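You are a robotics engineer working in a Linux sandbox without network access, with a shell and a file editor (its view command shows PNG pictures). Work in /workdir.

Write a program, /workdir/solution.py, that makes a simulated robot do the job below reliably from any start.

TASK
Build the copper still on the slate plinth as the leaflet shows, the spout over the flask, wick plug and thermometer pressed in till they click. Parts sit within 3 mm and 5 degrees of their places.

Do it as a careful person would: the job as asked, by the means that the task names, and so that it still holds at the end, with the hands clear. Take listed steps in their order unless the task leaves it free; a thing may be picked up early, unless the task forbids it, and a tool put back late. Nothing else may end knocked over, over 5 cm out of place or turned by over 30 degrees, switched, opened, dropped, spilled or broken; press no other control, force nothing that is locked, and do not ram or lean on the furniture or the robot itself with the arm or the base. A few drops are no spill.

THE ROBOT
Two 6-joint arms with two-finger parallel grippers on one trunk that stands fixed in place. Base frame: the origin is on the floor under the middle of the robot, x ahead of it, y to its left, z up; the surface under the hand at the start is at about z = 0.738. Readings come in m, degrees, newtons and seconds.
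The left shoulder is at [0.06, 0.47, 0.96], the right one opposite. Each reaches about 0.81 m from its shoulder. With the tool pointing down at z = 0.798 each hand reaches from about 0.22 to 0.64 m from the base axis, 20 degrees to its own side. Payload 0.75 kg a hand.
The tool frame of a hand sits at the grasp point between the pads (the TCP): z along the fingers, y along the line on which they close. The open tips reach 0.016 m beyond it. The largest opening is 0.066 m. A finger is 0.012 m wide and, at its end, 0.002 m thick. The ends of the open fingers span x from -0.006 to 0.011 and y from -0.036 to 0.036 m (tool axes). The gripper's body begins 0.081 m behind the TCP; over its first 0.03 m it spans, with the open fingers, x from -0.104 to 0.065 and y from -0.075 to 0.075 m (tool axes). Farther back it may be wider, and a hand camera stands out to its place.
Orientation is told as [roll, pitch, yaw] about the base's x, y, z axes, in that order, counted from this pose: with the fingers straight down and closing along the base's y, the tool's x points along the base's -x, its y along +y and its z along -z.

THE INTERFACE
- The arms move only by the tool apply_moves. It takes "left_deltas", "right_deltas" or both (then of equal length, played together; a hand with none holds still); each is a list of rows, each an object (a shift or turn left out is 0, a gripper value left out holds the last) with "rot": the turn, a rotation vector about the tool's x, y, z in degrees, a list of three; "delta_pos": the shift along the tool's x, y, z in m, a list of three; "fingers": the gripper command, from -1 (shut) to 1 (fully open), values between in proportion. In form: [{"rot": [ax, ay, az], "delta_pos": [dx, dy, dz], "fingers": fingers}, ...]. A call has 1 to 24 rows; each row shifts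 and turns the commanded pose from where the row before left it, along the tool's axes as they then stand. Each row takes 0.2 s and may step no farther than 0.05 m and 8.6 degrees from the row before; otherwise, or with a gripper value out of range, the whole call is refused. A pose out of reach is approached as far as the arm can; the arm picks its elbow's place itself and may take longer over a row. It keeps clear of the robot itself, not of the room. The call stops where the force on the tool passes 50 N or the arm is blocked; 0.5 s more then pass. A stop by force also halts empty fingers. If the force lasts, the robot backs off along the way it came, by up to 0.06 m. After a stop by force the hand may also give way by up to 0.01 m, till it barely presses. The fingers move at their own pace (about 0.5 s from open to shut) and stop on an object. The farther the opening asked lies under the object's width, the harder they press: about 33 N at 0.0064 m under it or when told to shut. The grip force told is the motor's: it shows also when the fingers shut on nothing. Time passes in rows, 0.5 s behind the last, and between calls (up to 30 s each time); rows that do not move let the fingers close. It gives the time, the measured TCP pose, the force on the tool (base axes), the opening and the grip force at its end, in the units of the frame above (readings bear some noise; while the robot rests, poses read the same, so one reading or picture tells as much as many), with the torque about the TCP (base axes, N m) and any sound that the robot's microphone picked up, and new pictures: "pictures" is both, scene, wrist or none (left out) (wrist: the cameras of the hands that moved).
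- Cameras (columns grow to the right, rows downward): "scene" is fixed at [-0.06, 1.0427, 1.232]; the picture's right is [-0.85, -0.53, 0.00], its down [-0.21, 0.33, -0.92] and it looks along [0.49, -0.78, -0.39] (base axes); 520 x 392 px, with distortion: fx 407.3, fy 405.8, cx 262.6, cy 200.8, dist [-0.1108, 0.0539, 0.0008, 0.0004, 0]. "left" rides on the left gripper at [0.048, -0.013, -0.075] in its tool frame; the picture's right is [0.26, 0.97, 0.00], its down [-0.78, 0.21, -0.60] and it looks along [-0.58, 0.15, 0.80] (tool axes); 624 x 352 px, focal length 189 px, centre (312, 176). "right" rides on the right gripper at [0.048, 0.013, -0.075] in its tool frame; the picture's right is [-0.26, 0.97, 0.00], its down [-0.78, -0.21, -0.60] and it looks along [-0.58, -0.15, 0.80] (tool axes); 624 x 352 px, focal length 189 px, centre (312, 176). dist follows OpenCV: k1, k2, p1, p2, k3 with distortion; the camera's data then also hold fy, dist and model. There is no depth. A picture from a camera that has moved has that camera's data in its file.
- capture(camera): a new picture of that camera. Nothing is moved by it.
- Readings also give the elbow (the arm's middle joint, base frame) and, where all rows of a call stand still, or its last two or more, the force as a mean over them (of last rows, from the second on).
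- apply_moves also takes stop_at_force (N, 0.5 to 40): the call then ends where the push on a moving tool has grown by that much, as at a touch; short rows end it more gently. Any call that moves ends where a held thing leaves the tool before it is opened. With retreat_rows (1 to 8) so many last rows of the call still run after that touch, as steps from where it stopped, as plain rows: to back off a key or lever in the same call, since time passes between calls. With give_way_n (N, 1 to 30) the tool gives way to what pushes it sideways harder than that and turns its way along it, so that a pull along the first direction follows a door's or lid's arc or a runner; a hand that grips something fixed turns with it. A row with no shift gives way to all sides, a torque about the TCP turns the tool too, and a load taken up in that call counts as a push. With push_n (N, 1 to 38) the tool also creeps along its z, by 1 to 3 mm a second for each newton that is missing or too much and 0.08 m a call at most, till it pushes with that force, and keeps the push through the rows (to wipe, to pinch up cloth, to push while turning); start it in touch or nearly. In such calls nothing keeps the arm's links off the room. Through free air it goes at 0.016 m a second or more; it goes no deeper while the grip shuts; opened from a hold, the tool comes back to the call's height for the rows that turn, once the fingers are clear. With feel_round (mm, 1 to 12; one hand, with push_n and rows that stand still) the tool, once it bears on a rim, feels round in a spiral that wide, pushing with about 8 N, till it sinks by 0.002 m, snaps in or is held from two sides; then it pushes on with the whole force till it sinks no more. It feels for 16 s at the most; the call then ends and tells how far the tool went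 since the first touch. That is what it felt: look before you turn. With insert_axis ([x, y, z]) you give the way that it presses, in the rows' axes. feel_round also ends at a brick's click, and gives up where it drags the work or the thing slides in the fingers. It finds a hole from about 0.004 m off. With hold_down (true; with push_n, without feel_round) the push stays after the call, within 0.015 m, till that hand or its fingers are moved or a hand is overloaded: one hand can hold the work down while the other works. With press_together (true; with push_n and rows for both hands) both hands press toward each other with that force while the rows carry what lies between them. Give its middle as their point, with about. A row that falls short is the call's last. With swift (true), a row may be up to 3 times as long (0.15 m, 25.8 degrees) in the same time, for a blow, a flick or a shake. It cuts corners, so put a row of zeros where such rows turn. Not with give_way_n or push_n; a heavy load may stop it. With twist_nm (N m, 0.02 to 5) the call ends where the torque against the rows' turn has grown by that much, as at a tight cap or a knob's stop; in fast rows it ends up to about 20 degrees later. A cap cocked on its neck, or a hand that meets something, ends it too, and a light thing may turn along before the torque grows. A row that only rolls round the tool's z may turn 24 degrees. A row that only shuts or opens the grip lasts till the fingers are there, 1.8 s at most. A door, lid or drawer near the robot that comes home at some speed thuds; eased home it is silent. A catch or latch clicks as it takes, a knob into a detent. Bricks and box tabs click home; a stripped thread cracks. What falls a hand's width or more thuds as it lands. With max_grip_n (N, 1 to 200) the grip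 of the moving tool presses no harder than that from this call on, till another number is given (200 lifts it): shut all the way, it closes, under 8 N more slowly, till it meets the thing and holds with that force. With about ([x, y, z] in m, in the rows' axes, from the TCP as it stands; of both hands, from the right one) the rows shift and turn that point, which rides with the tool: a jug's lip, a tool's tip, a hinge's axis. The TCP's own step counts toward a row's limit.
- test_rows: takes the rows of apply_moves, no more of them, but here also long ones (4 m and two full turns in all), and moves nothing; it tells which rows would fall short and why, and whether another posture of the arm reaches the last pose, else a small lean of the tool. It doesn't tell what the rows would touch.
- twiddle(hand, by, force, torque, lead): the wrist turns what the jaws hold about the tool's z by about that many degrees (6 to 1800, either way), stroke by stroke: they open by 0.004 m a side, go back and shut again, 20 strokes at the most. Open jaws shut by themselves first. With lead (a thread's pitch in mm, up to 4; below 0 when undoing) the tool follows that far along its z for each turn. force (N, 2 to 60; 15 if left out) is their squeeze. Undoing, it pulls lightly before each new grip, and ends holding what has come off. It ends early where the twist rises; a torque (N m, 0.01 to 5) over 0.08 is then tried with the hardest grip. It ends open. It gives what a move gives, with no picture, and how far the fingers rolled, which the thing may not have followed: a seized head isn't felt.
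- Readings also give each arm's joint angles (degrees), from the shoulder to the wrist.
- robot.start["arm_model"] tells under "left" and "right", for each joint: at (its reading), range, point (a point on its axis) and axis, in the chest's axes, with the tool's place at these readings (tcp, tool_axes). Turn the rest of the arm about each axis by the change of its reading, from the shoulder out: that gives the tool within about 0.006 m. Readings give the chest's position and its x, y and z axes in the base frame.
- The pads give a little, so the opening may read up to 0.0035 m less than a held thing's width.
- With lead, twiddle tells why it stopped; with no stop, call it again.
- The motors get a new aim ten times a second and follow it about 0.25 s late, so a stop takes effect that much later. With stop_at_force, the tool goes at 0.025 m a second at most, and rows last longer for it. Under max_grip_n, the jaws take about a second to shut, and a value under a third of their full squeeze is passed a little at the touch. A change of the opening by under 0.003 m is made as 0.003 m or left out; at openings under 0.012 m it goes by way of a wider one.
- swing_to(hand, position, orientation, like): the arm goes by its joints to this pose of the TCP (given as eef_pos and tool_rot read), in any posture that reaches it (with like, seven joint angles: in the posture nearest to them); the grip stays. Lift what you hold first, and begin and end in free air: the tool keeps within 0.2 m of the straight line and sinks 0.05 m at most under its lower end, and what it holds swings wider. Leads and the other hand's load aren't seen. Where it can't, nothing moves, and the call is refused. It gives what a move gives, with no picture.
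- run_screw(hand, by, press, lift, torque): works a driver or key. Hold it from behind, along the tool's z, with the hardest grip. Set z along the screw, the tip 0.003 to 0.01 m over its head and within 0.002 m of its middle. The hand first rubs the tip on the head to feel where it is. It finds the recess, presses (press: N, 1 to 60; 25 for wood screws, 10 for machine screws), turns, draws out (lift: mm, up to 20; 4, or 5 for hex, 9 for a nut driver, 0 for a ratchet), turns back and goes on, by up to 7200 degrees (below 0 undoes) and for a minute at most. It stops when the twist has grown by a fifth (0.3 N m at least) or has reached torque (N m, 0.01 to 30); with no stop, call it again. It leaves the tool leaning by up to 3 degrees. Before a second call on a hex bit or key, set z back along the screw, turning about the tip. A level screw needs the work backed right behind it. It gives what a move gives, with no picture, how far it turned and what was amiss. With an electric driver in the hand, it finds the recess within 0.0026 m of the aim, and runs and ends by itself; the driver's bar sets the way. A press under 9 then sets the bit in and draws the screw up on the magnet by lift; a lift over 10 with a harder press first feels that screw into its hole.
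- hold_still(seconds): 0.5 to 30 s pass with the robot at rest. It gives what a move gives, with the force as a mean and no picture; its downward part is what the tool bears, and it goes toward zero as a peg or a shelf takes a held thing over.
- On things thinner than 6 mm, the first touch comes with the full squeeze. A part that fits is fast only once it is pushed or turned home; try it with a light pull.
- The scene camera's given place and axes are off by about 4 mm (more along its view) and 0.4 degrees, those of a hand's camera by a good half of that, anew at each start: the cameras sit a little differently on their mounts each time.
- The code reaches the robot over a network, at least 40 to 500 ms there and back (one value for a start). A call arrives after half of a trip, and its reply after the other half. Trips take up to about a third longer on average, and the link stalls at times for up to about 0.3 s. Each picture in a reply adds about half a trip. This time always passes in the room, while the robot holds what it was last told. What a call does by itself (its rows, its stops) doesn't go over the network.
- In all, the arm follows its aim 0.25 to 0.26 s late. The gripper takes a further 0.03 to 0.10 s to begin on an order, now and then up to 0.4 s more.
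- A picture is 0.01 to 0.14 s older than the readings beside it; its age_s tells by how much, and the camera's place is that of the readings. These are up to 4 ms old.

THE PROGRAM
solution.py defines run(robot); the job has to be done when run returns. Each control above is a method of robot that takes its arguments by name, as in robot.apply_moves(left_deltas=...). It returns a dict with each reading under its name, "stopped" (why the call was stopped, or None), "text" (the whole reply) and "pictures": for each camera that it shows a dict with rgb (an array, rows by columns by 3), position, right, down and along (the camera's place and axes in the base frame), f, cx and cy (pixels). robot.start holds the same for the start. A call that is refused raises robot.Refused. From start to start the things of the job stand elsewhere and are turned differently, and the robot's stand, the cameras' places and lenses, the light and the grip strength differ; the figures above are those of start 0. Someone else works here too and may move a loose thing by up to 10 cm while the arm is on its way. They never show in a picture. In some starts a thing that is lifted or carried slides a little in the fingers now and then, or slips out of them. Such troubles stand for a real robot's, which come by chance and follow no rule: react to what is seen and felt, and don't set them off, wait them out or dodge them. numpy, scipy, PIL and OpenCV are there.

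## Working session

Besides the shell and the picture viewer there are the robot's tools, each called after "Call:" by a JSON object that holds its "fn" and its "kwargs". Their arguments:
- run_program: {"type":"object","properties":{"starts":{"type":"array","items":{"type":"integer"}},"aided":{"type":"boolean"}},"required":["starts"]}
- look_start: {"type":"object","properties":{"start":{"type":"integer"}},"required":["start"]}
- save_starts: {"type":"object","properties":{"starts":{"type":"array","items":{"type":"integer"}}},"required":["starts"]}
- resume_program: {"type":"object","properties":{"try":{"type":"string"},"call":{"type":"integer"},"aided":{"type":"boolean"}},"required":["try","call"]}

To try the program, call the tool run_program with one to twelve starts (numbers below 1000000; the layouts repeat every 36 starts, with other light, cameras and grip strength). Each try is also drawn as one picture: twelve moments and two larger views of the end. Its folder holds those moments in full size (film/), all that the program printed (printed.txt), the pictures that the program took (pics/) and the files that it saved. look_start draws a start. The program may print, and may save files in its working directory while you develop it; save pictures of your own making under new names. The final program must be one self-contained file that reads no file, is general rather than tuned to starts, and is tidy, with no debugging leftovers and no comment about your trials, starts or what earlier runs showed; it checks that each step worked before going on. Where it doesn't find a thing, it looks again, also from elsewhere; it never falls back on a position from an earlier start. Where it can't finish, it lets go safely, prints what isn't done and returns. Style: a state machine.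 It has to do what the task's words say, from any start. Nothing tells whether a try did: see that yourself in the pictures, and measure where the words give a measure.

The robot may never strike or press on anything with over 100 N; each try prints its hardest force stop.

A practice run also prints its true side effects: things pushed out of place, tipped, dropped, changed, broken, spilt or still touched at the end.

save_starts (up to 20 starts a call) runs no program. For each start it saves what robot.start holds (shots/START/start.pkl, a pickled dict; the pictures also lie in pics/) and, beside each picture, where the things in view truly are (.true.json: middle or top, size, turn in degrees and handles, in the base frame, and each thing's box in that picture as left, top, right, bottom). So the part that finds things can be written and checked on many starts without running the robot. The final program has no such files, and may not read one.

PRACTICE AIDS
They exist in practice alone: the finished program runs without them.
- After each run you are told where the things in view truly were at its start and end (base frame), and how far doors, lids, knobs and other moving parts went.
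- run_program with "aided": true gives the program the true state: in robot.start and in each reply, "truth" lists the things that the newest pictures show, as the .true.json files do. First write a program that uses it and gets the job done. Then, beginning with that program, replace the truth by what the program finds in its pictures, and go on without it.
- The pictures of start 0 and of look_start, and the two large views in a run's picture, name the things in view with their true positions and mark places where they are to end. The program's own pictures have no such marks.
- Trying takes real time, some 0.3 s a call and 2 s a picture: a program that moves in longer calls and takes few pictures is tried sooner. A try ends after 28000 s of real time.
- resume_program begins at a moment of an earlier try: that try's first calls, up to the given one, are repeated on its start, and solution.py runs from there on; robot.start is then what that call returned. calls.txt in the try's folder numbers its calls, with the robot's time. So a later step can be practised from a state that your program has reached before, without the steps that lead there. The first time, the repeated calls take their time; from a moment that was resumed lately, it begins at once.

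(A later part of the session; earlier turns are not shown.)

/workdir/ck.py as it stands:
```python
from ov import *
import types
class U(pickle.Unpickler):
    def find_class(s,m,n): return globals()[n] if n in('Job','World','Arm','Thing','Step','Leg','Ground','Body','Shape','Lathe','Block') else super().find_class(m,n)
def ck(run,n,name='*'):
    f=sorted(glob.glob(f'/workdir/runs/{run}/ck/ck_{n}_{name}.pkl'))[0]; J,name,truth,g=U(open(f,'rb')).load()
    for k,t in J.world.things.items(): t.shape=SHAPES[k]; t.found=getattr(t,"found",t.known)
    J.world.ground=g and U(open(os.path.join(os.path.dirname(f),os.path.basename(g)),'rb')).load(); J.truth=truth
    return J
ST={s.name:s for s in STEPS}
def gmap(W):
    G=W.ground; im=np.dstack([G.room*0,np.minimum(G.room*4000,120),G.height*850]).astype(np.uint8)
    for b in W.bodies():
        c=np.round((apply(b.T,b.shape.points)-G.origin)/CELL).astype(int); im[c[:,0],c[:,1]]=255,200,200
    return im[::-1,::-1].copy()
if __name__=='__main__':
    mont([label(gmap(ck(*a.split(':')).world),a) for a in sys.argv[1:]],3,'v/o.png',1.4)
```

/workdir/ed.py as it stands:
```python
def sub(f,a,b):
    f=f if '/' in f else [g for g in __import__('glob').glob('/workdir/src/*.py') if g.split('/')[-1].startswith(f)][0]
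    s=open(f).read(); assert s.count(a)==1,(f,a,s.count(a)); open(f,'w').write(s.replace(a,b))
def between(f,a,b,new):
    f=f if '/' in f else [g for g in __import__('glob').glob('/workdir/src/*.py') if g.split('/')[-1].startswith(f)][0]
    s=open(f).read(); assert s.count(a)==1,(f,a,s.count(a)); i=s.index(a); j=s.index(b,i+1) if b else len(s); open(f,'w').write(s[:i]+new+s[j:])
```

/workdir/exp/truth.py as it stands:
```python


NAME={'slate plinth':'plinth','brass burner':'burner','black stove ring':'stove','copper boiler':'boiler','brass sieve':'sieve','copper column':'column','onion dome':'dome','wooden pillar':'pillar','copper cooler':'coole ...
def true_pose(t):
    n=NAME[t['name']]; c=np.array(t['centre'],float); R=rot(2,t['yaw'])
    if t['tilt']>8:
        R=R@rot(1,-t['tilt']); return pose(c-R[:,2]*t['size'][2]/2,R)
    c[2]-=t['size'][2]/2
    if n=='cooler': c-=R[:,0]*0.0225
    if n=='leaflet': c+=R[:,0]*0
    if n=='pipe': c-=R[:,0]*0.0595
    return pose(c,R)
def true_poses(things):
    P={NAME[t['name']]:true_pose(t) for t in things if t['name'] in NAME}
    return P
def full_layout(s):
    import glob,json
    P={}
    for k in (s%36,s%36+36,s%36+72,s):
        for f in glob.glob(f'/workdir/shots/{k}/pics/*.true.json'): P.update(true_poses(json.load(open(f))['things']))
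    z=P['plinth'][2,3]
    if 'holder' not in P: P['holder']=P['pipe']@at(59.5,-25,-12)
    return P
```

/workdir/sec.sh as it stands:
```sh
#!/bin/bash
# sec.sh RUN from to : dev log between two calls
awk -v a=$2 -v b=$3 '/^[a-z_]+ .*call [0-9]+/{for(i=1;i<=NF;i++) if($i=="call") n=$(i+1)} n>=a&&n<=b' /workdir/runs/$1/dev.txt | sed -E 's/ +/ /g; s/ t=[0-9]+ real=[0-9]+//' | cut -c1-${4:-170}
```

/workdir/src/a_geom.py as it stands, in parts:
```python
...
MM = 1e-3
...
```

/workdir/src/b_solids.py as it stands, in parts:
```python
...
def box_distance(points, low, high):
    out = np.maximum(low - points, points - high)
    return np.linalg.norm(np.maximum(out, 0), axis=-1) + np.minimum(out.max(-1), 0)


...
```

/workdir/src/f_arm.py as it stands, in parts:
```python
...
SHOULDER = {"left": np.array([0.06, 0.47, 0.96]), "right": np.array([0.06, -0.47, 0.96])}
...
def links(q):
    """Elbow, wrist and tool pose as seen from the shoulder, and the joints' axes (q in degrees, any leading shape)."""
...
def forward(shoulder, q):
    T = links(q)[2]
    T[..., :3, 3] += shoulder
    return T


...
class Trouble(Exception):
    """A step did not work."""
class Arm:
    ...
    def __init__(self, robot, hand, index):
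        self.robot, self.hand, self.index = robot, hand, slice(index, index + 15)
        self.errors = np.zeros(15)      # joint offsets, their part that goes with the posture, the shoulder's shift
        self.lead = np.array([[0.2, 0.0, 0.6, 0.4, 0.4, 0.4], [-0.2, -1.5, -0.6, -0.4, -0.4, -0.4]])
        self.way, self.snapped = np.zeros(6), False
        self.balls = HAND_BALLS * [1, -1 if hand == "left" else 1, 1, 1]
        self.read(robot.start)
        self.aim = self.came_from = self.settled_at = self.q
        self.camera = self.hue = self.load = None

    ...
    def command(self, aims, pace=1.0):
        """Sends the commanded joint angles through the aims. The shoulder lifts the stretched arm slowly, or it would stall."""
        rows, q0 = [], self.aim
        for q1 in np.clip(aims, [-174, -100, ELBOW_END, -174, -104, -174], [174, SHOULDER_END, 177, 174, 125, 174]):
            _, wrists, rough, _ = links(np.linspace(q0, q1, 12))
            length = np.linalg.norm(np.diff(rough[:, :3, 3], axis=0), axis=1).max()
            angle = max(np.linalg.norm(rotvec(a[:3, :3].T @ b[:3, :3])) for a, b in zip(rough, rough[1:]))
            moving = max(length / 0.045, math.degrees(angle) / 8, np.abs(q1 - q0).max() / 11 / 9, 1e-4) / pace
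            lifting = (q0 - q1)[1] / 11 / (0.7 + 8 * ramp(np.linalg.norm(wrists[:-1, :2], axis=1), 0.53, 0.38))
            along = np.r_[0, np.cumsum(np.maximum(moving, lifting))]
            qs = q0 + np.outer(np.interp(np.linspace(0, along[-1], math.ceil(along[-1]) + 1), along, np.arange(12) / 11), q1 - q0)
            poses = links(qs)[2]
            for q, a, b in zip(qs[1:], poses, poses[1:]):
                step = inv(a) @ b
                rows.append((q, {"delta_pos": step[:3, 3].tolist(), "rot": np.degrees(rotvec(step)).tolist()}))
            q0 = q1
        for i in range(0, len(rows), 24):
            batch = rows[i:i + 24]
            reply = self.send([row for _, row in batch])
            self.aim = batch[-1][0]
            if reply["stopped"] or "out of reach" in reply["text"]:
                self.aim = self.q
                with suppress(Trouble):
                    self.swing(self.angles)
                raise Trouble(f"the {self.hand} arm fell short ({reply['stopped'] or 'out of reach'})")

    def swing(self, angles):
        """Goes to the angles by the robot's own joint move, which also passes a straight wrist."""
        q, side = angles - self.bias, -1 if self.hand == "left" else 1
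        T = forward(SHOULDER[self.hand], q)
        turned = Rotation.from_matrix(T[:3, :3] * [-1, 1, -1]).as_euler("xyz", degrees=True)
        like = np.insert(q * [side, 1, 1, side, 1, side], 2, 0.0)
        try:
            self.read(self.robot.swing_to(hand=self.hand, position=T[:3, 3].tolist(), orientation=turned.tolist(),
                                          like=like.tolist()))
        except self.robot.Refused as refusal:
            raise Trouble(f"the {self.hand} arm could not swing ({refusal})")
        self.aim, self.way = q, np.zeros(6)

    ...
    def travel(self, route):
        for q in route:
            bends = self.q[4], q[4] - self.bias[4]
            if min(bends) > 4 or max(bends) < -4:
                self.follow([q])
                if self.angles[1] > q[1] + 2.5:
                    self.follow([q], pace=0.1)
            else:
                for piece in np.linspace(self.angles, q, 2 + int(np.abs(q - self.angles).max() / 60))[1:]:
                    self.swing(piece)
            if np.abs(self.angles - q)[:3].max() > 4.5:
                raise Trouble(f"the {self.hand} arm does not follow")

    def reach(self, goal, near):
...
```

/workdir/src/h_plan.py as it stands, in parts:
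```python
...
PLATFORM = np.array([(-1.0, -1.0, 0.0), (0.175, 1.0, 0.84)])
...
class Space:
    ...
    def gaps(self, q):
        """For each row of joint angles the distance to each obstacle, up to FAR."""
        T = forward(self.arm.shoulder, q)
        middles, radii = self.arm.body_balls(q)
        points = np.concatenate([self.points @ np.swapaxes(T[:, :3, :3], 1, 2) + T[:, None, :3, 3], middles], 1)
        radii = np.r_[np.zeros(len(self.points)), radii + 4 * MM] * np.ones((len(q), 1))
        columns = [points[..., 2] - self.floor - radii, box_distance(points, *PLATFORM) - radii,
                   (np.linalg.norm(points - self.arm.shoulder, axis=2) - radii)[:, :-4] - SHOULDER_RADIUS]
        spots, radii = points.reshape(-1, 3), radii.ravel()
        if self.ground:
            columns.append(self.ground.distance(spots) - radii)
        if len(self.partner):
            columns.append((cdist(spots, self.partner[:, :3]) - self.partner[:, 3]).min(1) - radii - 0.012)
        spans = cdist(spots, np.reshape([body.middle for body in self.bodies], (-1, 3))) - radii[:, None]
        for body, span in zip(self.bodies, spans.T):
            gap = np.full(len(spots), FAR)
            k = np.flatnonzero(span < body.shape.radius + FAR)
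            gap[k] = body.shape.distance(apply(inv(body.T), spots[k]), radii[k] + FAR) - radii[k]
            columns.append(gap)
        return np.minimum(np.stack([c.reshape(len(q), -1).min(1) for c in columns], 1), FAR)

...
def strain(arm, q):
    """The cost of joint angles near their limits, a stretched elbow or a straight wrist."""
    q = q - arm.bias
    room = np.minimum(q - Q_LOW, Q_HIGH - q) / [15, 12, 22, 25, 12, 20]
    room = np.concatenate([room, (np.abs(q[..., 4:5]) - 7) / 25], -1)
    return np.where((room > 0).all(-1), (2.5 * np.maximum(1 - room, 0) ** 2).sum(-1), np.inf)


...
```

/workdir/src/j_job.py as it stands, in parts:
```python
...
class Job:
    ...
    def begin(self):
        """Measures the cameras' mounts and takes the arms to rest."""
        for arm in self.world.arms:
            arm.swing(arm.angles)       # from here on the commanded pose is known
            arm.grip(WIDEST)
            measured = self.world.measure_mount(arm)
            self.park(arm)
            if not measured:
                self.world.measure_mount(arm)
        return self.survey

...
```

```bash
cd /workdir && cp -r src old/src_ctx12a && cat > e.py <<'E'
from ed import *
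sub('f_',"""        self.way, self.snapped = np.zeros(6), False
""","""        self.way, self.snapped = np.zeros(6), False
        self.adrift = True              # the commanded pose is not known
        self.shunned = []               # postures in which it fell short
""")
sub('f_',"""        rows, q0 = [], self.aim
""","""        if self.adrift:
            with suppress(Trouble):
                self.swing(self.angles)
        rows, q0 = [], self.aim
""")
sub('f_',"""                self.aim = self.q
                with suppress(Trouble):
                    self.swing(self.angles)
                raise Trouble(f"the {self.hand} arm fell short ({reply['stopped'] or 'out of reach'})")
""","""                self.give_up(reply["stopped"] or "out of reach")

    def give_up(self, reason):
        self.aim, self.adrift = self.q, True
        self.shunned.append(self.angles)
        raise Trouble(f"the {self.hand} arm fell short ({reason})")
""")
sub('f_',"self.aim, self.way = q, np.zeros(6)","self.aim, self.way, self.adrift = q, np.zeros(6), False")
sub('f_',"""            if np.abs(self.angles - q)[:3].max() > 4.5:
                raise Trouble(f"the {self.hand} arm does not follow")
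""","""            if np.linalg.norm(links(self.angles)[1] - links(q)[1]) > 0.04:
                self.give_up("it does not follow")
""")
sub('h_',"""        columns = [points[..., 2] - self.floor - radii, box_distance(points, *PLATFORM) - radii,
""","""        as_read = points + (forward(SHOULDER[self.arm.hand], q - self.arm.bias) - T)[:, None, :3, 3]    # where the robot takes them to be
        columns = [points[..., 2] - self.floor - radii, box_distance(points, *PLATFORM) - radii,
                   box_distance(as_read, *PLATFORM) - radii - 6 * MM,
""")
sub('h_',"""    \"\"\"The cost of joint angles near their limits, a stretched elbow or a straight wrist.\"\"\"
    q = q - arm.bias
""","""    \"\"\"The cost of joint angles near their limits, a stretched elbow, a straight wrist or a shunned posture.\"\"\"
    shunned = sum(4 * np.exp(-np.sum((q - bad) ** 2, -1) / 20 ** 2) for bad in arm.shunned)
    q = q - arm.bias
""")
sub('h_',"(2.5 * np.maximum(1 - room, 0) ** 2).sum(-1), np.inf)","(2.5 * np.maximum(1 - room, 0) ** 2).sum(-1) + shunned, np.inf)")
sub('j_',"""            arm.swing(arm.angles)       # from here on the commanded pose is known
""","")
E
python e.py && cat build.py && cat exp/devjob.py 2>/dev/null | head -120; ls exp
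```

```text
import sys,glob
src=''.join(open(f).read() for f in sorted(glob.glob('/workdir/src/[a-z]_*.py')))
if sys.argv[1]!='final':
    src+=open('/workdir/exp/truth.py').read()+open('/workdir/exp/devrun.py').read().replace('#DEVOPTS','\n'.join(sys.argv[2:]))
open('/workdir/solution.py','w').write(src)
arm2.py
base.py
devrun.py
e1.py
e2.py
e3.py
e4.py
e5.py
fine.py
kin.py
logbot.py
surveyrec.py
truth.py
```

```bash
cd /workdir && grep -h TROUBLE runs/*/dev.txt | sed -E 's/TROUBLE [0-9]+ //' | cut -c1-130 | sort | uniq -c | sort -rn | head -30; cat exp/devrun.py | cut -c1-220 | head -90
```

```text
     33 choose no grip takes the wick to its place
     16 choose no grip takes the pillar to its place
     10 choose no grip takes the burner to its place
      7 set_down the right arm fell short (stopped in row 2 (right hand): the force on the tool passed its limit at 50 N (the readings are
      4 set_down the right arm fell short (stopped in row 7 (right hand): the force on the tool passed its limit at 50 N (the readings are
      3 survey the right arm finds no free way
      3 survey the right arm fell short (out of reach)
      3 lift the right arm fell short (stopped in row 5 (right hand): the held thing left the tool; the commanded pose is now the measured
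      3 approach the right arm fell short (out of reach)
      2 set_down the right arm fell short (stopped in row 8 (right hand): the force on the tool passed its limit at 50 N (the readings are
      2 set_down the right arm fell short (stopped in row 2 (right hand): the force on the tool passed its limit at 55 N (the readings are
      2 set_down the right arm fell short (stopped in row 2 (right hand): the force on the tool passed its limit at 51 N (the readings are
      2 approach the pillar is not where it was
      1 tow the plinth is not where it was
      1 survey the left arm could not swing (it found no way there; nothing moved)
      1 set_down the right arm fell short (stopped in row 9 (right hand): the force on the tool passed its limit at 50 N (the readings are
      1 set_down the right arm fell short (stopped in row 2 (right hand): the force on the tool passed its limit at 57 N (the readings are
      1 set_down the right arm fell short (stopped in row 2 (right hand): the force on the tool passed its limit at 54 N (the readings are
      1 release the right arm fell short (out of reach)
      1 release the left arm has no straight way
      1 press the right arm fell short (stopped in row 1 (right hand): the held thing left the tool; the commanded pose is now the measure
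      1 press the right arm fell short (out of reach)
      1 lift the right arm fell short (stopped in row 6 (right hand): the held thing left the tool; the commanded pose is now the measured
      1 lift the left arm fell short (stopped in row 6 (left hand): the held thing left the tool; the commanded pose is now the measured o
      1 inspect the left arm could not swing (it found no way there; nothing moved)
      1 insert the right arm has no straight way
      1 insert the right arm fell short (out of reach)
      1 insert the burner is not where it was
      1 grasp the right arm fell short (out of reach)
      1 grasp the boiler is not where it was


# ======================= development wrapper
import pickle, time, os, json, traceback
np.set_printoptions(precision=1, suppress=True, linewidth=170)
DEV=dict(aided=True, resume=None, stop=None)
#DEVOPTS
import builtins
_OUT=[]
def print(*a,**k):
    if not _OUT: _OUT.append(open('dev.txt','w',buffering=1))
    builtins.print(*a,file=_OUT[0],**k)
    if str(a[0]).startswith(('Not in','The still','Traceback')): builtins.print(*[str(x)[-400:] for x in a])

def overlay(view, bodies, k=2):
    im=cv2.resize((255*(view.rgb[:,:,::-1]/255.)**.75).astype(np.uint8),None,fx=k,fy=k,interpolation=cv2.INTER_CUBIC)
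    for b in bodies:
        e=Edges(view,b,[o for o in bodies if o is not b]); s=e.support(view)
        for (x,y),q in zip((e.uv+.5)*k-.5,s): cv2.circle(im,(int(round(x)),int(round(y))),0,(255,255,0) if q>.4 else (255,0,255),-1)
    return im[::-1,::-1].copy()

class Logged:
    def __init__(s, robot):
        s.r=robot; s.start=robot.start; s.Refused=robot.Refused; s.log=[]; s.n=0; s.truth={}; s.fresh={}; s.pic=None; s.t=0; s.centres={}
        s.see(robot.start)
    def see(s,r):
        if r.get('truth'):
            s.fresh=true_poses(r['truth']); s.truth.update(s.fresh); s.raw=r['truth']; s.centres.update({NAME[t['name']]:t['centre'] for t in s.raw if t['name'] in NAME})
    def __getattr__(s, name):
        if name.startswith('__'): raise AttributeError(name)
        def f(**k):
            try: r=getattr(s.r,name)(**k)
            except s.Refused as e: print('  REFUSED',name,str(e)[:300]); raise
            s.n+=1; s.t=r.get('time_s',s.t)
            if k.get('pictures'): s.see(r); s.pic=r['pictures']['left' if 'left_deltas' in k else 'right']
            if r.get('stopped') or 'out of reach' in r['text']: print('  STOPPED',s.n,r.get('stopped'),[l for l in r['text'].split('\n') if 'reach' in l])
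            snd=[l for l in r['text'].split('\n') if 'sound' in l.lower() or 'heard' in l.lower() or 'click' in l.lower() or 'thud' in l.lower()]
            if snd: print('  SOUND',s.n,snd)
            s.log.append((s.n,name,k,{a:b for a,b in r.items() if a!='pictures'})); return r
        return f

LOOKS=[]; NOTES=[]
_fit=fit
def fit(view,body,*a,**k):
    m=_fit(view,body,*a,**k)
    if len(NOTES)<60: NOTES.append((body.name,None if m is None else (round(float(m.support),2),m.count,round(m.surprise))))
    return m
_look=World.look
def look(self,arm,slack=None):
    NOTES.clear(); t0=time.process_time(); view,seen=_look(self,arm,slack); R=self.robot; t1=time.process_time()
    LOOKS.append(dict(n=R.n,hand=arm.hand,pic=R.pic,camera=view.camera,clear=(view.clear>0),bodies={b.name:b.T for b in self.bodies()},truth=dict(R.fresh),raw=getattr(R,'raw',None),state=STATE[0],q=[a.q for a in self.arm
    l=LOOKS.pop(); l['clear']=cv2.imencode('.png',l['clear'].astype(np.uint8))[1]; l['pic']=dict(l['pic'],rgb=cv2.imencode('.png',l['pic']['rgb'])[1]); os.makedirs('looks',exist_ok=True); pickle.dump(l,open(f'looks/{R.n:
    j=JOB[0]; focus=[j.step.name,j.step.base] if j.step else []
    o=' '.join(f'{n[:4]}{m}' for n,m in NOTES if n in focus or (m and m[0]<.3 and m[1]>50))
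    if j.step and j.step.name in R.fresh:
        ref='plinth' if STATE[0] in('approach','grasp','lift') else j.step.base
        if ref in R.truth:
            e=(j.part.T[:3,3]-self.things[ref].T[:3,3])-(R.truth[j.step.name][:3,3]-R.truth[ref][:3,3]); o+=f' | err vs {ref[:4]} {e*1e3}'
        o+=f" tilt {angle_between(j.part.T[:3,2],UP):.1f}/{[t['tilt'] for t in R.raw if NAME.get(t['name'])==j.step.name]}"
    print(f'   look {R.n} {arm.hand[0]} {t1-t0:.1f}s',o.replace(', ',','))
    return view,seen
World.look=look
_settle=Arm.settle
def settle(self,goal,point,*a,**k):
    n=self.robot.n; r=_settle(self,goal,point,*a,**k); m=self.miss(goal,apply(self.T,point)); print(f'   settle {self.robot.n-n}x',m[:3]*1e3,np.degrees(m[3:])); return r
Arm.settle=settle
_line=Arm.line
def line(self,goal,pace=.5,learn=True):
    _line(self,goal,pace,learn)
    if not learn: m=self.miss(goal,self.T[:3,3]); print(f'   line {self.robot.n} at',JOB[0].offset() if self.load else np.r_[m[:3]*1e3,np.degrees(m[3:])],f'behind {-m[2]*1e3:.1f}','F',self.wrench[:3])
Arm.line=line
_push=Arm.push
def push(self,force,point,anchor):
    r=_push(self,force,point,anchor); print(f'   push {self.robot.n} at',JOB[0].offset() if self.load else (self.T[:3,3]-anchor[:3,3])*1e3,f'F {self.bearing():.1f} {self.wrench[2]}'); return r
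Arm.push=push
OFF=lambda a: JOB[0].offset() if a.load else (apply(a.T,[.0036,0,.016])-apply(JOB[0].part.T,[0,0,JOB[0].step.head*MM]))/MM
_sink=Arm.sink; _command=Arm.command; TRACE=[]
def command(self,aims,pace=1.):
    r=_command(self,aims,pace)
    if TRACE: TRACE.append('%.1f,%.1f,%.1f(o%.2f F%.1f)'%(*OFF(self),self.aim[1]-self.q[1]-self.lead[0,1],self.bearing()))
    return r
Arm.command=command
def sink(self,point,drop):
    TRACE.append('%.1f,%.1f,%.1f(F%.1f)'%(*OFF(self),self.bearing()))
    try: r=_sink(self,point,drop); print(f'   sink {self.robot.n} {r}',*TRACE); return r
    finally: TRACE.clear()
Arm.sink=sink
_travel=Arm.travel
def travel(self,route):
    _travel(self,route); print(f'   travel {self.hand[0]} {len(route)} ->',np.round(self.angles),'off',self.angles-route[-1])
```

```bash
cd /workdir && cat > e.py <<'E'
from ed import *
sub('f_',"""        self.shunned.append(self.angles)
""","""        if "left the tool" not in reason:
            self.shunned.append(self.angles)
""")
E
python e.py && sed -i 's/^    J.world.ground=g and/    for a in J.world.arms: a.shunned=getattr(a,"shunned",[]); a.adrift=getattr(a,"adrift",False)\n    J.world.ground=g and/' ck.py && sed -n 91,200p exp/devrun.py | cut -c1-260; python build.py dev; python -c "import solution"
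```

```text
Arm.travel=travel
_stray=World.stray
def stray(self,thing,views):
    r=_stray(self,thing,views)
    if r is not None: print('   stray',thing.name,(r.T[:3,3]-thing.T[:3,3])*1e3,round(angle_between(r.T[:3,2],thing.T[:3,2])))
    if STATE[0]!='check': return r
    R=self.robot; st=JOB[0].step
    if st.name in R.fresh and st.base in R.truth and (not JOB[0].leg or JOB[0].leg.final): print('   true seat',st.name[:4],[t['tilt'] for t in R.raw if NAME.get(t['name'])==st.name],(R.truth[st.name][:3,3]-R.truth[st.base][:3,3])@R.truth['plinth'][:3,:3]*1e3-
    return r
World.stray=stray
STATE=['']; JOB=[None]; GROUND=[None,None]

_picture=World.picture
def picture(self,arm):
    v=_picture(self,arm); R=self.robot; v.n=R.n
    if STATE[0]=='survey':
        os.makedirs('sv',exist_ok=True); pickle.dump(dict(n=R.n,hand=arm.hand,q=[a.q for a in self.arms],opening=[a.opening for a in self.arms],pic=dict(R.pic,rgb=cv2.imencode('.png',R.pic['rgb'])[1]),truth=getattr(R,'raw',None)),open(f'sv/{R.n:04d}.pkl','wb')
    return v
World.picture=picture
def star(W,b):
    R=W.robot
    if b.name not in R.centres or 'plinth' not in R.truth: return ''
    d=np.linalg.norm(apply(W.things['plinth'].T@inv(R.truth['plinth']),R.centres[b.name])-b.middle)
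    return f'*{d*1e3:.0f}mm' if d<.03 else ''
def told(W,f): return f'{f.contrast*100:.0f},{f.support*100:.0f}@{f.body.middle[0]*100:.0f},{f.body.middle[1]*100:.0f}t{angle_between(f.body.T[:3,2],UP):.0f}'+star(W,f.body)
FINDS=[]
_finds=Finder.finds
def finds(self,thing,rests):
    r=_finds(self,thing,rests); FINDS.extend(r); return r
Finder.finds=finds
_locate=Job.locate
def locate(self,finder,thing):
    FINDS.clear(); t0=time.process_time(); r=_locate(self,finder,thing)
    print('   find',thing.name,'YES' if thing.known else 'no',star(self.world,thing.body) if thing.known else '',*[told(self.world,f) for f in FINDS],f'{time.process_time()-t0:.0f}s'); return r
Job.locate=locate
_review=World.review
def review(self,views):
    r=_review(self,views); print('   review',len(views),[t.name for t in r]); return r
World.review=review
def run(robot):
    R=Logged(robot)
    import sys,types; m=types.ModuleType(__name__); m.__dict__.update(globals()); sys.modules[__name__]=m
    if DEV['resume']:
        job,name,R.truth,g=pickle.load(open(DEV['resume'],'rb')); job.world.robot=R; job.world.ground=g and pickle.load(open(os.path.join(os.path.dirname(DEV['resume']),os.path.basename(g)),'rb'))
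        for n,t in job.world.things.items(): t.shape=SHAPES[n]
        for a in job.world.arms: a.robot=R
        R.n=int(DEV['resume'].split('ck_')[1].split('_')[0])
    else: job=Job(R); name='begin'
    JOB[0]=job
    os.makedirs('ck',exist_ok=True); t0=time.time()
    try:
        state=getattr(job,name)
        while state:
            name=state.__name__.replace('aided_',''); STATE[0]=name
            print(f"{name} {job.step.name if job.step else ''} call {R.n} t={R.t:.0f} real={time.time()-t0:.0f}"+(f' {job.leg.arm.hand} onto={job.leg.onto.name} risk={job.step.risk:.0f} cost={job.leg.cost:.1f} q={np.round(job.leg.pick)}' if name=='approach' el
            job.world.robot=None
            for a in job.world.arms: a.robot=None
            for t in job.world.things.values(): t.shape=None
            views,job.views,lead,job.lead,ground,job.world.ground=job.views,[],job.lead,None,job.world.ground,None
            if ground is not GROUND[0]: GROUND[:]=[ground,os.path.abspath(f'ck/ground_{R.n}.pkl')]; pickle.dump(ground,open(GROUND[1],'wb'))
            try: pickle.dump((job,name,R.truth,GROUND[1]),open(f'ck/ck_{R.n}_{name}.pkl','wb'))
            except Exception as e: print('no ck',e)
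            job.views,job.lead,job.world.ground=views,lead,ground
            for n,t in job.world.things.items(): t.shape=SHAPES[n]
            job.world.robot=R
            for a in job.world.arms: a.robot=R
            if DEV['stop'] and job.step and (job.step.name,name)==tuple(DEV['stop']): break
            try: state=state()
            except Trouble as t: print('TROUBLE',R.n,name,t); state=job.recover
            except (ValueError,R.Refused): print(traceback.format_exc()); state=job.recover
            if job.troubles>=2*TROUBLES: break
        missing=[s.name for s in STEPS if not (job.world.things[s.name].built and job.world.things[s.name].known)]
        print("Not in place: " + ", ".join(missing) if missing else "The still is built.")
    except Exception: print(traceback.format_exc())
    finally:
        pickle.dump(R.log,open('log.pkl','wb'))
```

Call:
{"fn": "run_program", "kwargs": {"starts": [104,93,80,81,86], "aided": true}}

```text
start 104: the program ran to its end; ended at 1920 s after 1178 calls; force stops 0; side effects: none; picture: runs/031_start104/film.png
truly, at the start (base frame, m): slate plinth middle [0.545, -0.021, 0.749], turned -169.0 degrees; brass burner middle [0.462, 0.176, 0.75], turned 57.0 degrees; black stove ring middle [0.243, 0.208, 0.765], turned -174.0 degrees; copper boiler middle [0.47, 0.288, 0.776], turned 99.0 degrees; brass sieve middle [0.272, 0.082, 0.753], turned -100.0 degrees; copper column middle [0.367, 0.135, 0.761], turned 180.0 degrees; onion dome middle [0.343, 0.343, 0.768], turned 21.0 degrees; wooden pillar middle [0.274, -0.221, 0.777], turned -146.0 degrees; copper cooler middle [0.333, -0.428, 0.777], turned -108.0 degrees; cooling coil middle [0.595, -0.191, 0.783], turned 131.0 degrees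; receiving flask middle [0.325, -0.001, 0.767], turned 166.0 degrees; swan neck pipe middle [0.482, -0.344, 0.789], turned -90.0 degrees; wick plug middle [0.587, -0.324, 0.745], turned -134.0 degrees; round thermometer middle [0.575, -0.395, 0.749], turned 82.0 degrees; knurled spindle middle [0.353, 0.456, 0.786], turned -89.0 degrees; black hand wheel middle [0.268, 0.461, 0.752], turned -89.0 degrees
truly, at the end (base frame, m): slate plinth middle [0.511, -0.046, 0.749], turned 166.0 degrees; brass burner middle [0.594, -0.066, 0.77], turned -73.0 degrees; black stove ring middle [0.593, -0.066, 0.785], turned 121.0 degrees; copper boiler middle [0.593, -0.066, 0.846], turned 152.0 degrees; copper column middle [0.593, -0.066, 0.901], turned 152.0 degrees; onion dome middle [0.593, -0.067, 0.948], turned -59.0 degrees; wooden pillar middle [0.477, -0.039, 0.797], turned -150.0 degrees; copper cooler middle [0.456, -0.034, 0.871], turned 168.0 degrees; cooling coil middle [0.478, -0.038, 0.888], turned 151.0 degrees; receiving flask middle [0.407, -0.02, 0.787], turned 159.0 degrees; swan neck pipe middle [0.536, -0.053, 0.966], turned 166.0 degrees; round thermometer middle [0.593, -0.068, 1.008], turned 58.0 degrees; knurled spindle middle [0.353, 0.456, 0.786], turned -89.0 degrees; brass spacer middle [0.352, 0.531, 0.766], turned -89.0 degrees; black hand wheel middle [0.268, 0.461, 0.752], turned -89.0 degrees; peg board middle [0.307, 0.53, 0.762], turned -89.0 degrees
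The still is built.

start 93: the program ran to its end; ended at 1609 s after 1031 calls; force stops 0; side effects: none; picture: runs/031_start93/film.png
truly, at the start (base frame, m): slate plinth middle [0.632, -0.08, 0.754], turned -157.0 degrees; brass burner middle [0.276, 0.138, 0.755], turned -159.0 degrees; black stove ring middle [0.364, 0.069, 0.77], turned 76.0 degrees; copper boiler middle [0.516, 0.304, 0.781], turned 16.0 degrees; brass sieve middle [0.389, 0.286, 0.758], turned -45.0 degrees; copper column middle [0.304, -0.131, 0.766], turned -170.0 degrees; onion dome middle [0.296, 0.318, 0.773], turned 106.0 degrees; wooden pillar middle [0.282, -0.262, 0.782], turned -172.0 degrees; copper cooler middle [0.307, -0.487, 0.782], turned -119.0 degrees; cooling coil middle [0.368, -0.275, 0.788], turned -27.0 degrees; receiving flask middle [0.68, -0.398, 0.772], turned 36.0 degrees; swan neck pipe middle [0.506, -0.432, 0.794], turned -101.0 degrees; wick plug middle [0.422, -0.054, 0.75], turned 160.0 degrees; round thermometer middle [0.356, -0.39, 0.754], turned -57.0 degrees; knurled spindle middle [0.414, 0.417, 0.791], turned -92.0 degrees; black hand wheel middle [0.329, 0.427, 0.757], turned -92.0 degrees
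truly, at the end (base frame, m): slate plinth middle [0.595, -0.097, 0.754], turned 177.0 degrees; brass burner middle [0.681, -0.101, 0.775], turned 124.0 degrees; black stove ring middle [0.679, -0.101, 0.79], turned 27.0 degrees; copper boiler middle [0.679, -0.101, 0.851], turned -64.0 degrees; copper column middle [0.679, -0.101, 0.906], turned 92.0 degrees; onion dome middle [0.349, 0.265, 0.765], turned -167.0 degrees; wooden pillar middle [0.559, -0.096, 0.802], turned 62.0 degrees; copper cooler middle [0.307, -0.487, 0.782], turned -119.0 degrees; cooling coil middle [0.368, -0.275, 0.788], turned -27.0 degrees; receiving flask middle [0.488, -0.093, 0.792], turned 75.0 degrees; swan neck pipe middle [0.506, -0.432, 0.794], turned -101.0 degrees; wick plug middle [0.681, -0.101, 0.794], turned -142.0 degrees; round thermometer middle [0.356, -0.39, 0.754], turned -57.0 degrees; knurled spindle middle [0.414, 0.417, 0.791], turned -92.0 degrees; black thumb nut middle [0.331, 0.505, 0.758], turned -92.0 degrees; black hand wheel middle [0.329, 0.427, 0.757], turned -92.0 degrees
Not in place: dome, cooler, coil, pipe, thermometer

start 80: the program ran to its end; ended at 1280 s after 819 calls; force stops 0; side effects: none; picture: runs/031_start80/film.png
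truly, at the start (base frame, m): slate plinth middle [0.463, -0.055, 0.748], turned -93.0 degrees; brass burner middle [0.312, 0.079, 0.748], turned 63.0 degrees; black stove ring middle [0.532, 0.367, 0.763], turned -143.0 degrees; copper boiler middle [0.321, 0.32, 0.774], turned -173.0 degrees; brass sieve middle [0.406, 0.254, 0.752], turned -97.0 degrees; copper column middle [0.567, 0.165, 0.759], turned 3.0 degrees; onion dome middle [0.475, 0.237, 0.766], turned 179.0 degrees; wooden pillar middle [0.296, -0.007, 0.775], turned -81.0 degrees; copper cooler middle [0.3, -0.457, 0.776], turned 55.0 degrees; cooling coil middle [0.368, -0.281, 0.781], turned -151.0 degrees; receiving flask middle [0.73, -0.3, 0.765], turned 57.0 degrees; swan neck pipe middle [0.508, -0.403, 0.787], turned -93.0 degrees; wick plug middle [0.588, -0.128, 0.744], turned 92.0 degrees; round thermometer middle [0.332, -0.129, 0.748], turned 119.0 degrees; pipe holder middle [0.483, -0.403, 0.767], turned -93.0 degrees; knurled spindle middle [0.435, 0.459, 0.785], turned -92.0 degrees
truly, at the end (base frame, m): slate plinth middle [0.463, -0.055, 0.748], turned -93.0 degrees; brass burner middle [0.467, 0.03, 0.768], turned 73.0 degrees; black stove ring middle [0.468, 0.029, 0.783], turned -178.0 degrees; copper boiler middle [0.469, 0.029, 0.844], turned 87.0 degrees; copper column middle [0.469, 0.028, 0.899], turned -14.0 degrees; onion dome middle [0.469, 0.028, 0.946], turned 153.0 degrees; wooden pillar middle [0.462, -0.091, 0.795], turned -101.0 degrees; copper cooler middle [0.46, -0.114, 0.87], turned -93.0 degrees; cooling coil middle [0.461, -0.091, 0.887], turned -140.0 degrees; receiving flask middle [0.458, -0.163, 0.785], turned 125.0 degrees; swan neck pipe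 middle [0.466, -0.031, 0.965], turned -94.0 degrees; round thermometer middle [0.47, 0.028, 1.007], turned 137.0 degrees; knurled spindle middle [0.435, 0.459, 0.785], turned -92.0 degrees; black hand wheel middle [0.35, 0.469, 0.75], turned -92.0 degrees; black thumb nut middle [0.353, 0.547, 0.751], turned -92.0 degrees; brass spacer middle [0.438, 0.534, 0.765], turned -92.0 degrees
The still is built.

start 81: the program ran to its end; ended at 2367 s after 1529 calls; force stops 0; side effects: none; picture: runs/031_start81/film.png
truly, at the start (base frame, m): slate plinth middle [0.593, -0.145, 0.754], turned -47.0 degrees; brass burner middle [0.405, 0.312, 0.755], turned -95.0 degrees; black stove ring middle [0.552, 0.12, 0.77], turned -118.0 degrees; copper boiler middle [0.557, 0.266, 0.781], turned 14.0 degrees; brass sieve middle [0.387, -0.078, 0.758], turned 178.0 degrees; copper column middle [0.413, 0.137, 0.766], turned -119.0 degrees; onion dome middle [0.338, 0.038, 0.773], turned 25.0 degrees; wooden pillar middle [0.358, -0.375, 0.782], turned 145.0 degrees; copper cooler middle [0.336, -0.465, 0.782], turned -4.0 degrees; cooling coil middle [0.311, -0.214, 0.788], turned -50.0 degrees; receiving flask middle [0.377, -0.301, 0.772], turned -94.0 degrees; swan neck pipe middle [0.538, -0.406, 0.793], turned -96.0 degrees; wick plug middle [0.6, -0.362, 0.75], turned 154.0 degrees; round thermometer middle [0.582, -0.426, 0.754], turned -163.0 degrees; pipe holder middle [0.513, -0.404, 0.774], turned -96.0 degrees; knurled spindle middle [0.502, 0.418, 0.791], turned -96.0 degrees
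truly, at the end (base frame, m): slate plinth middle [0.593, -0.144, 0.754], turned -48.0 degrees; brass burner middle [0.536, -0.081, 0.775], turned -155.0 degrees; black stove ring middle [0.536, -0.08, 0.79], turned -165.0 degrees; copper boiler middle [0.537, -0.08, 0.851], turned -91.0 degrees; copper column middle [0.537, -0.081, 0.906], turned -152.0 degrees; onion dome middle [0.536, -0.08, 0.953], turned 1.0 degrees; wooden pillar middle [0.617, -0.17, 0.802], turned -83.0 degrees; copper cooler middle [0.632, -0.186, 0.876], turned -46.0 degrees; cooling coil middle [0.615, -0.17, 0.893], turned 35.0 degrees; receiving flask middle [0.666, -0.223, 0.792], turned -11.0 degrees; swan neck pipe middle [0.575, -0.125, 0.971], turned -48.0 degrees; round thermometer middle [0.536, -0.081, 1.013], turned -112.0 degrees; black hand wheel middle [0.418, 0.433, 0.757], turned -96.0 degrees; black thumb nut middle [0.425, 0.511, 0.758], turned -96.0 degrees; knurled spindle middle [0.502, 0.418, 0.791], turned -96.0 degrees; black thumb nut middle [0.432, 0.575, 0.758], turned -96.0 degrees
The still is built.

start 86: the program ran to its end; ended at 1344 s after 853 calls; force stops 0; side effects: none; picture: runs/031_start86/film.png
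truly, at the start (base frame, m): slate plinth middle [0.499, -0.141, 0.745], turned -2.0 degrees; brass burner middle [0.277, -0.031, 0.746], turned 101.0 degrees; black stove ring middle [0.451, 0.177, 0.761], turned 119.0 degrees; copper boiler middle [0.548, 0.354, 0.772], turned 136.0 degrees; brass sieve middle [0.373, 0.091, 0.749], turned 145.0 degrees; copper column middle [0.392, 0.381, 0.757], turned -80.0 degrees; onion dome middle [0.56, 0.162, 0.764], turned 6.0 degrees; wooden pillar middle [0.382, -0.265, 0.773], turned 148.0 degrees; copper cooler middle [0.307, -0.405, 0.773], turned -89.0 degrees; cooling coil middle [0.398, -0.451, 0.779], turned 134.0 degrees; receiving flask middle [0.414, -0.348, 0.763], turned -119.0 degrees; swan neck pipe middle [0.559, -0.369, 0.785], turned -95.0 degrees; wick plug middle [0.622, -0.384, 0.741], turned 143.0 degrees; round thermometer middle [0.314, -0.187, 0.745], turned 178.0 degrees; pipe holder middle [0.534, -0.368, 0.765], turned -95.0 degrees
truly, at the end (base frame, m): slate plinth middle [0.499, -0.14, 0.745], turned -2.0 degrees; brass burner middle [0.415, -0.137, 0.766], turned 78.0 degrees; black stove ring middle [0.415, -0.137, 0.781], turned 37.0 degrees; copper boiler middle [0.416, -0.137, 0.842], turned 36.0 degrees; copper column middle [0.416, -0.137, 0.897], turned 136.0 degrees; onion dome middle [0.416, -0.137, 0.944], turned 34.0 degrees; wooden pillar middle [0.534, -0.142, 0.793], turned 151.0 degrees; copper cooler middle [0.557, -0.143, 0.867], turned -3.0 degrees; cooling coil middle [0.536, -0.141, 0.884], turned 46.0 degrees; receiving flask middle [0.607, -0.144, 0.783], turned -169.0 degrees; swan neck pipe middle [0.476, -0.139, 0.962], turned -2.0 degrees; wick plug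 middle [0.415, -0.137, 0.785], turned 137.0 degrees; round thermometer middle [0.417, -0.136, 1.004], turned 173.0 degrees; knurled spindle middle [0.465, 0.492, 0.782], turned -92.0 degrees; black hand wheel middle [0.38, 0.503, 0.748], turned -92.0 degrees; black thumb nut middle [0.384, 0.58, 0.749], turned -92.0 degrees
The still is built.
```

```bash
cd /workdir && ./ds.sh 031_start93 031_start81 031_start104 031_start80 031_start86 | sed -E 's/ t0 s[01]\.[0-9] p[01]\.[0-9] e[01]\.[0-9]//g'
```

```text
== 031_start93
surv@8 no-boil no-siev no-wick insp@52 | plin@59R>tc1 | plin@87R>tc2 | plin@113R>tc1 | plin@140R>tc1 | plin@168R>tc2 | plin@199R>tc1 | plin@226R>tc2 | plin@252R>tc1 | burn@278Rc7 | flas@327Rc1 | pill@383Rc2 | wick@435R>tc10 | wick@465Rc7 snap501 t3 s0.0 p1.2 e0.4 push@506 | stov@530Rc6 <TROUBLE 543 lift the right arm fell short (stopped in row 6 (right han> surv@547 | stov@592Rc6 | boil@645L>tc6 | boil@673Rc4 | siev@720L>tc6 | siev@746Rc4 | colu@803Rc4 | dome@864L>tc6 <TROUBLE 879 carry the left arm fell short (stopped in row 6 (left hand> surv@883 no-dome insp@927 insp@935 <TROUBLE 943 choose no grip takes the dome to its place> surv@943 <TROUBLE 987 choose no grip takes the dome to its place> surv@987 <TROUBLE 1031 choose no grip takes the dome to its place> <Not in place: dome, cooler, coil, pipe, thermometer>
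== 031_start81
surv@8 no-flas no-wick insp@52 insp@60 insp@70 insp@79 | burn@87L>tc3 | burn@109Rc1 | flas@162Rc2 stray flask [-3.6 5.9 3.9] 8 | flas@216Rc1 | pill@273Rc2 surv@319 no-wick insp@368 | wick@377Rc7 snap415 stray wick [ 0.4 0.9 -0.6] 5 t3 s0.0 p0.1 e0.8 push@422 push@445 push@469 | stov@490L>tc6 | stov@524Rc2 | boil@574Lc4 <TROUBLE 582 approach the boiler is not where it was> surv@583 | boil@627Lc4 | siev@686Rc2 | colu@739Rc4 | dome@800Rc2 | cool@858Rc4 | coil@909Rc2 t0 s0.3 p1.9 e3.7 | coil@984Rc2 | pipe@1055Rc3 t0 s0.8 p3.2 e2.6 | pipe@1117Rc3 t0 s1.1 p2.2 e2.4 | pipe@1188Rc3 retr@1233 retr@1249 | ther@1287Rc3 retr@1348 retr@1371 retr@1392 retr@1415 retr@1439 retr@1462 stray thermometer [ 1.2 -1.1 0. ] 5 t2 s0.1z6 p2.1 e2.2 push@1492 snap1520 stray thermometer [-1.6 -0.3 0.3] 4 <The still is built.>
== 031_start104
surv@8 stray pipe [-1.6 -0.2 5.2] 1 no-wick insp@52 | plin@59L>tc5 | plin@91L>tc3 <TROUBLE 109 tow the left arm fell short (stopped in row 10 (left hand)> surv@112 | plin@157L>tc2 | plin@185R>tc5 | plin@219L>tc1 | burn@248L>tc5 | burn@275Rc3 | flas@331Rc1 | pill@387Rc1 | wick@446R>tc8 | wick@471Rc5 snap524 t1 s0.0 p0.7 e0.5 push@528 | stov@557L>tc7 | stov@584Rc4 | boil@651Lc6 | siev@710Rc3 | colu@766Rc2 | dome@823Lc6 | cool@873Rc4 | coil@929Rc1 | pipe@1001Rc5 | ther@1060Rc3 t1 s1.0z5 p0.7 e0.9 push@1104 snap1128 stray thermometer [1.6 0.6 0. ] 6 push@1136 t0 s0.8 p0.6 e2.2 push@1156 <The still is built.>
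== 031_start80
surv@8 no-wick insp@52 | burn@59Lc1 | flas@119Rc3 | pill@167Rc1 | wick@221Rc6 snap261 t2 s1.4z2 p0.5 e0.1 push@266 | stov@294Lc2 | boil@343Lc2 | siev@395Lc2 | colu@443Lc1 retr@485 | dome@509Lc2 t0 s0.0 p2.4 e1.6 | cool@564Rc4 | coil@620Rc1 | pipe@682Rc5 t0 s0.6 p2.3 e1.6 | ther@734Lc2 t1 s1.4z5 p3.8 e2.4 push@789 snap810 t0 s0.4 p3.1 e2.5 <The still is built.>
== 031_start86
surv@8 no-boil no-colu no-wick insp@52 | burn@59Rc1 | flas@114Rc2 | pill@167Rc1 | wick@219R>tc8 stray wick [ 1.3 -1. -3.5] 1 | wick@255Rc5 snap294 t1 s0.0 p1.4 e0.8 push@299 | stov@324Lc5 | boil@364Lc3 | siev@414Rc2 | colu@478Lc3 | dome@530Lc4 t0 s1.0 p2.2 e1.0 | cool@580Rc4 | coil@626Rc2 | pipe@687Rc2 | ther@740Rc1 t2 s1.0z6 p2.2 e1.0 push@785 snap803 stray thermometer [ 0.5 -0.9 -0.9] 4 t0 s0.4 p2.2 e1.1 push@811 push@835 t0 s1.0 p3.1 e1.7 <The still is built.>
```

```bash
cd /workdir && grep -n "def resting_poses" -A24 src/*.py | cut -d- -f3- | cut -c1-170; grep -n "def upright" -A3 src/*.py | cut -c1-150; cat t16.py; grep -n "TROUBLE" runs/031_start93/dev.txt | cut -c1-200 | head -3; ./sec.sh 031_start93 872 884 160; grep "find dome" runs/031_start93/dev.txt | tail -4
```

```text
src/i_find.py:67:def resting_poses(name):
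    """The poses in which a thing stays put on a level top, with its weight over the origin; upright first."""
    shape, keyed = SHAPES[name], name in KEYED
    points = np.vstack([shape.points, shape.creases[:, :3]])
    if keyed:
        z, a = np.linspace(-1, 1, 2000), np.arange(2000) * 2.39996
    else:
        z, a = -np.cos(np.radians(np.arange(181))), np.zeros(181)
    downs = np.c_[np.sqrt(1 - z * z) * np.cos(a), np.sqrt(1 - z * z) * np.sin(a), z]
    lowest = np.array([(points @ down).max() for down in downs])
    height = lowest - downs @ shape.weight
    stable = height <= [height[downs @ down > (0.93 if keyed else 0.995)].min() for down in downs]
    poses = [pose(lowest[k] * UP, turn_between(downs[k], -UP)) for k in np.flatnonzero(stable | (z == -1))]
    return [shifted(T, -apply(T, shape.weight) * [1, 1, 0]) for T in poses]


def spins_of(name, rest):
    """The turns about the upright in which a resting thing looks different."""
    return np.arange(0, 360, 8 if name in KEYED else 18 if abs(rest[2, 2]) < 0.98 else 360)


def onto_ground(world, spots):
    """Sets the spots on the table, or on the plinth or the holder's board where they lie over those."""
    spots[:, 2] = world.floor
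    for tray in (world.things["plinth"], world.things["holder"]):
src/a_geom.py:81:def upright(T):
src/a_geom.py-82-    return T[2, 2] > 0.98
src/a_geom.py-83-
src/a_geom.py-84-
from t12 import *
from ck import ck,ST
def why(W,st,T,rise):
    th=W.things[st.name]; bs=W.bodies(th)+[th.body.at(T)]; o=[]
    for arm in W.arms:
        sp=Space(W,arm,open_for(st),bs); names=['floor','platf','ground']+[b.name for b in bs]; tools=levelled(st,T,arm)@grips(st)
        c,_=rate(sp,tools,rise)
        if np.isfinite(c).any():
            f=np.isfinite(c).any(2)
            o.append(arm.hand[0]+f'ok{c.min():.0f}:'+(','.join(map(str,PITCHES[f.any(1)])) if not st.keyed else ' '.join(f'{p}{sorted(TURNS[r].tolist())}'.replace(' ','') for p,r in zip(PITCHES,f) if r.any() and p>=0))); continue
        q=arm.solve(tools); k=np.isfinite(strain(arm,q))
        if not k.any(): o.append(arm.hand[0]+('-' if not np.isfinite(q).all(-1).any() else 'strain')); continue
        g=sp.gaps(q[k]); i=g.min(1).argmax(); o.append(f'{arm.hand[0]}{k.sum()}:{names[g[i].argmin()]}{g[i].min()*1e3:.0f}')
    return ' '.join(o)
def diag(W,st):
    st=st.sparing()
    return f'{st.name} {W.things[st.name].T[:3,3]} PICK {why(W,st,W.things[st.name].T,pick_rise(st))}\n  PLACE {why(W,st,seat_pose(W,st),seat_rise(st))}'
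if __name__=='__main__':
  for a in sys.argv[1:]:
    if 'start' in a:
        J=ck(*a.split(':')); st=next(s for s in STEPS if not J.world.things[s.name].built); print(a,diag(J.world,st)); continue
    s,ns=a.split(':'); W=mk(int(s)); pl=W.things['plinth']; leg=plan_tow(W,pl.T)
    if leg: W.put(pl,W.table.T@leg.goal,scatter(1,1))
    for st in STEPS:
        if st.name[:4] in ns.split(','): print(s,'leaflet' in W.ground.L,diag(W,st))
        W.put(W.things[st.name],seat_pose(W,st),scatter(1,1))
400:TROUBLE 543 lift the right arm fell short (stopped in row 6 (right hand): the held thing left the tool; the commanded pose is now the measured one)
632:TROUBLE 879 carry the left arm fell short (stopped in row 6 (left hand): the held thing left the tool; the commanded pose is now the measured one)
684:TROUBLE 943 choose no grip takes the dome to its place
lift dome call 876
 look 878 l 0.1s dome(0.56,85,3) dome(0.56,84,2) | err vs plin [-3.6 0.9 0.9] tilt 1.0/[1]
carry dome call 878
 STOPPED 879 stopped in row 6 (left hand): the held thing left the tool; the commanded pose is now the measured one []
TROUBLE 879 carry the left arm fell short (stopped in row 6 (left hand): the held thing left the tool; the commanded pose is now the measured one)
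recover dome call 879
survey dome call 883
 travel l 1 -> [-10. -28. 136. 0. 72. 6.] off [-0.7 -0.9 0.6 0.2 -0.2 -0.4]
 travel l 1 -> [ -9. -0. 110. -0. 70. 6.] off [-0.6 -0.2 0.2 -0.2 -0.4 -0.5]
 travel l 1 -> [-9. 18. 86. 0. 66. 6.] off [-0.3 0.2 0.3 0.2 -0.3 -0.3]
 travel l 1 -> [-31. 28. 70. -0. 68. -16.] off [-0.7 -0.4 -0.2 -0.2 1. -0.5]
 travel l 1 -> [-45. 38. 57. -0. 58. -30.] off [ 0.1 0.2 -0. -0.1 0.6 0.3]
 travel l 1 -> [-55. 34. 62. -0. 73. -40.] off [-0. 1.1 -0.1 -0.1 -0.5 -0.1]
 travel l 1 -> [-39. 15. 89. 0. 76. -24.] off [ 0.9 -0. -0.3 0. -0. 0.4]
 travel l 1 -> [-65. 22. 80. -0. 72. -50.] off [-0.5 0.6 -0.1 -0. -0.4 -0.4]
 travel l 1 -> [-56. 3. 106. -0. 71. -41.] off [ 0.2 -0.7 0.3 -0.1 0. 0.1]
 travel l 1 -> [-41. -15. 125. -0. 70. -26.] off [-0.5 -0.6 0.1 -0.1 0.3 -0.4]
 travel l 1 -> [ -0. -45. 125. 0. 71. 0.] off [-0.1 -0.1 -0.3 0.2 0.8 0.3]
 travel r 1 -> [ 8. -28. 134. 0. 72. -7.] off [-0.1 -0.6 -0.7 0.2 -0. -0.2]
 travel r 1 -> [ 8. -0. 108. 0. 72. -7.] off [ 0.1 -0.3 -0.2 0.1 0.2 -0.4]
 travel r 1 -> [ 8. 18. 85. -0. 67. -7.] off [-0. 0.4 0.1 -0.1 0.2 0. ]
 travel r 1 -> [30. 28. 69. -0. 68. 15.] off [ 0.4 -0.1 -0.5 -0.3 0.4 0. ]
 travel r 1 -> [45. 38. 57. -0. 58. 30.] off [ 0.3 0.3 0.1 -0.1 0.1 0.1]
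 travel r 1 -> [54. 34. 61. -0. 74. 40.] off [-0.1 1.6 -0.4 -0.2 0. 0.3]
 travel r 1 -> [39. 15. 89. 0. 76. 24.] off [-0.3 -0.2 0.1 0. -0.2 0.1]
 travel r 1 -> [64. 22. 79. -0. 74. 48.] off [-0.2 0.9 -1. -0.1 0.3 -0.5]
 travel r 1 -> [ 56. 3. 106. -0. 71. 41.] off [ 0.1 0. 0.6 -0.2 -1.1 0.2]
 travel r 1 -> [ 40. -15. 125. -0. 70. 25.] off [ 0.3 -0.4 -0.2 -0.1 -0.3 0.3]
 travel r 1 -> [ 0. -46. 126. 0. 70. 0.] off [ 0.3 -1.3 0.7 0.1 -0. 0.3]
   find dome YES *7mm 23,53@30,33t0*7mm 44,23@31,-13t0 23,14@20,-24t0 0s
   find dome no  52,17@35,27t0*8mm 15,13@49,-47t0 14,12@47,-36t0 58,26@35,25t73*18mm 29,21@33,-47t73 19,14@36,28t73*15mm 2s
   find dome no  50,18@35,27t0*8mm 14,23@37,-26t0 16,11@52,-35t0 62,23@36,25t73*18mm 30,17@33,-45t120 18,19@34,28t73*15mm 3s
   find dome YES *4mm 49,14@35,27t0*8mm 20,12@35,25t0*23mm 15,12@47,-36t0 58,47@35,27t120*4mm 62,20@36,25t120*16mm 30,22@31,-46t120 5s
```

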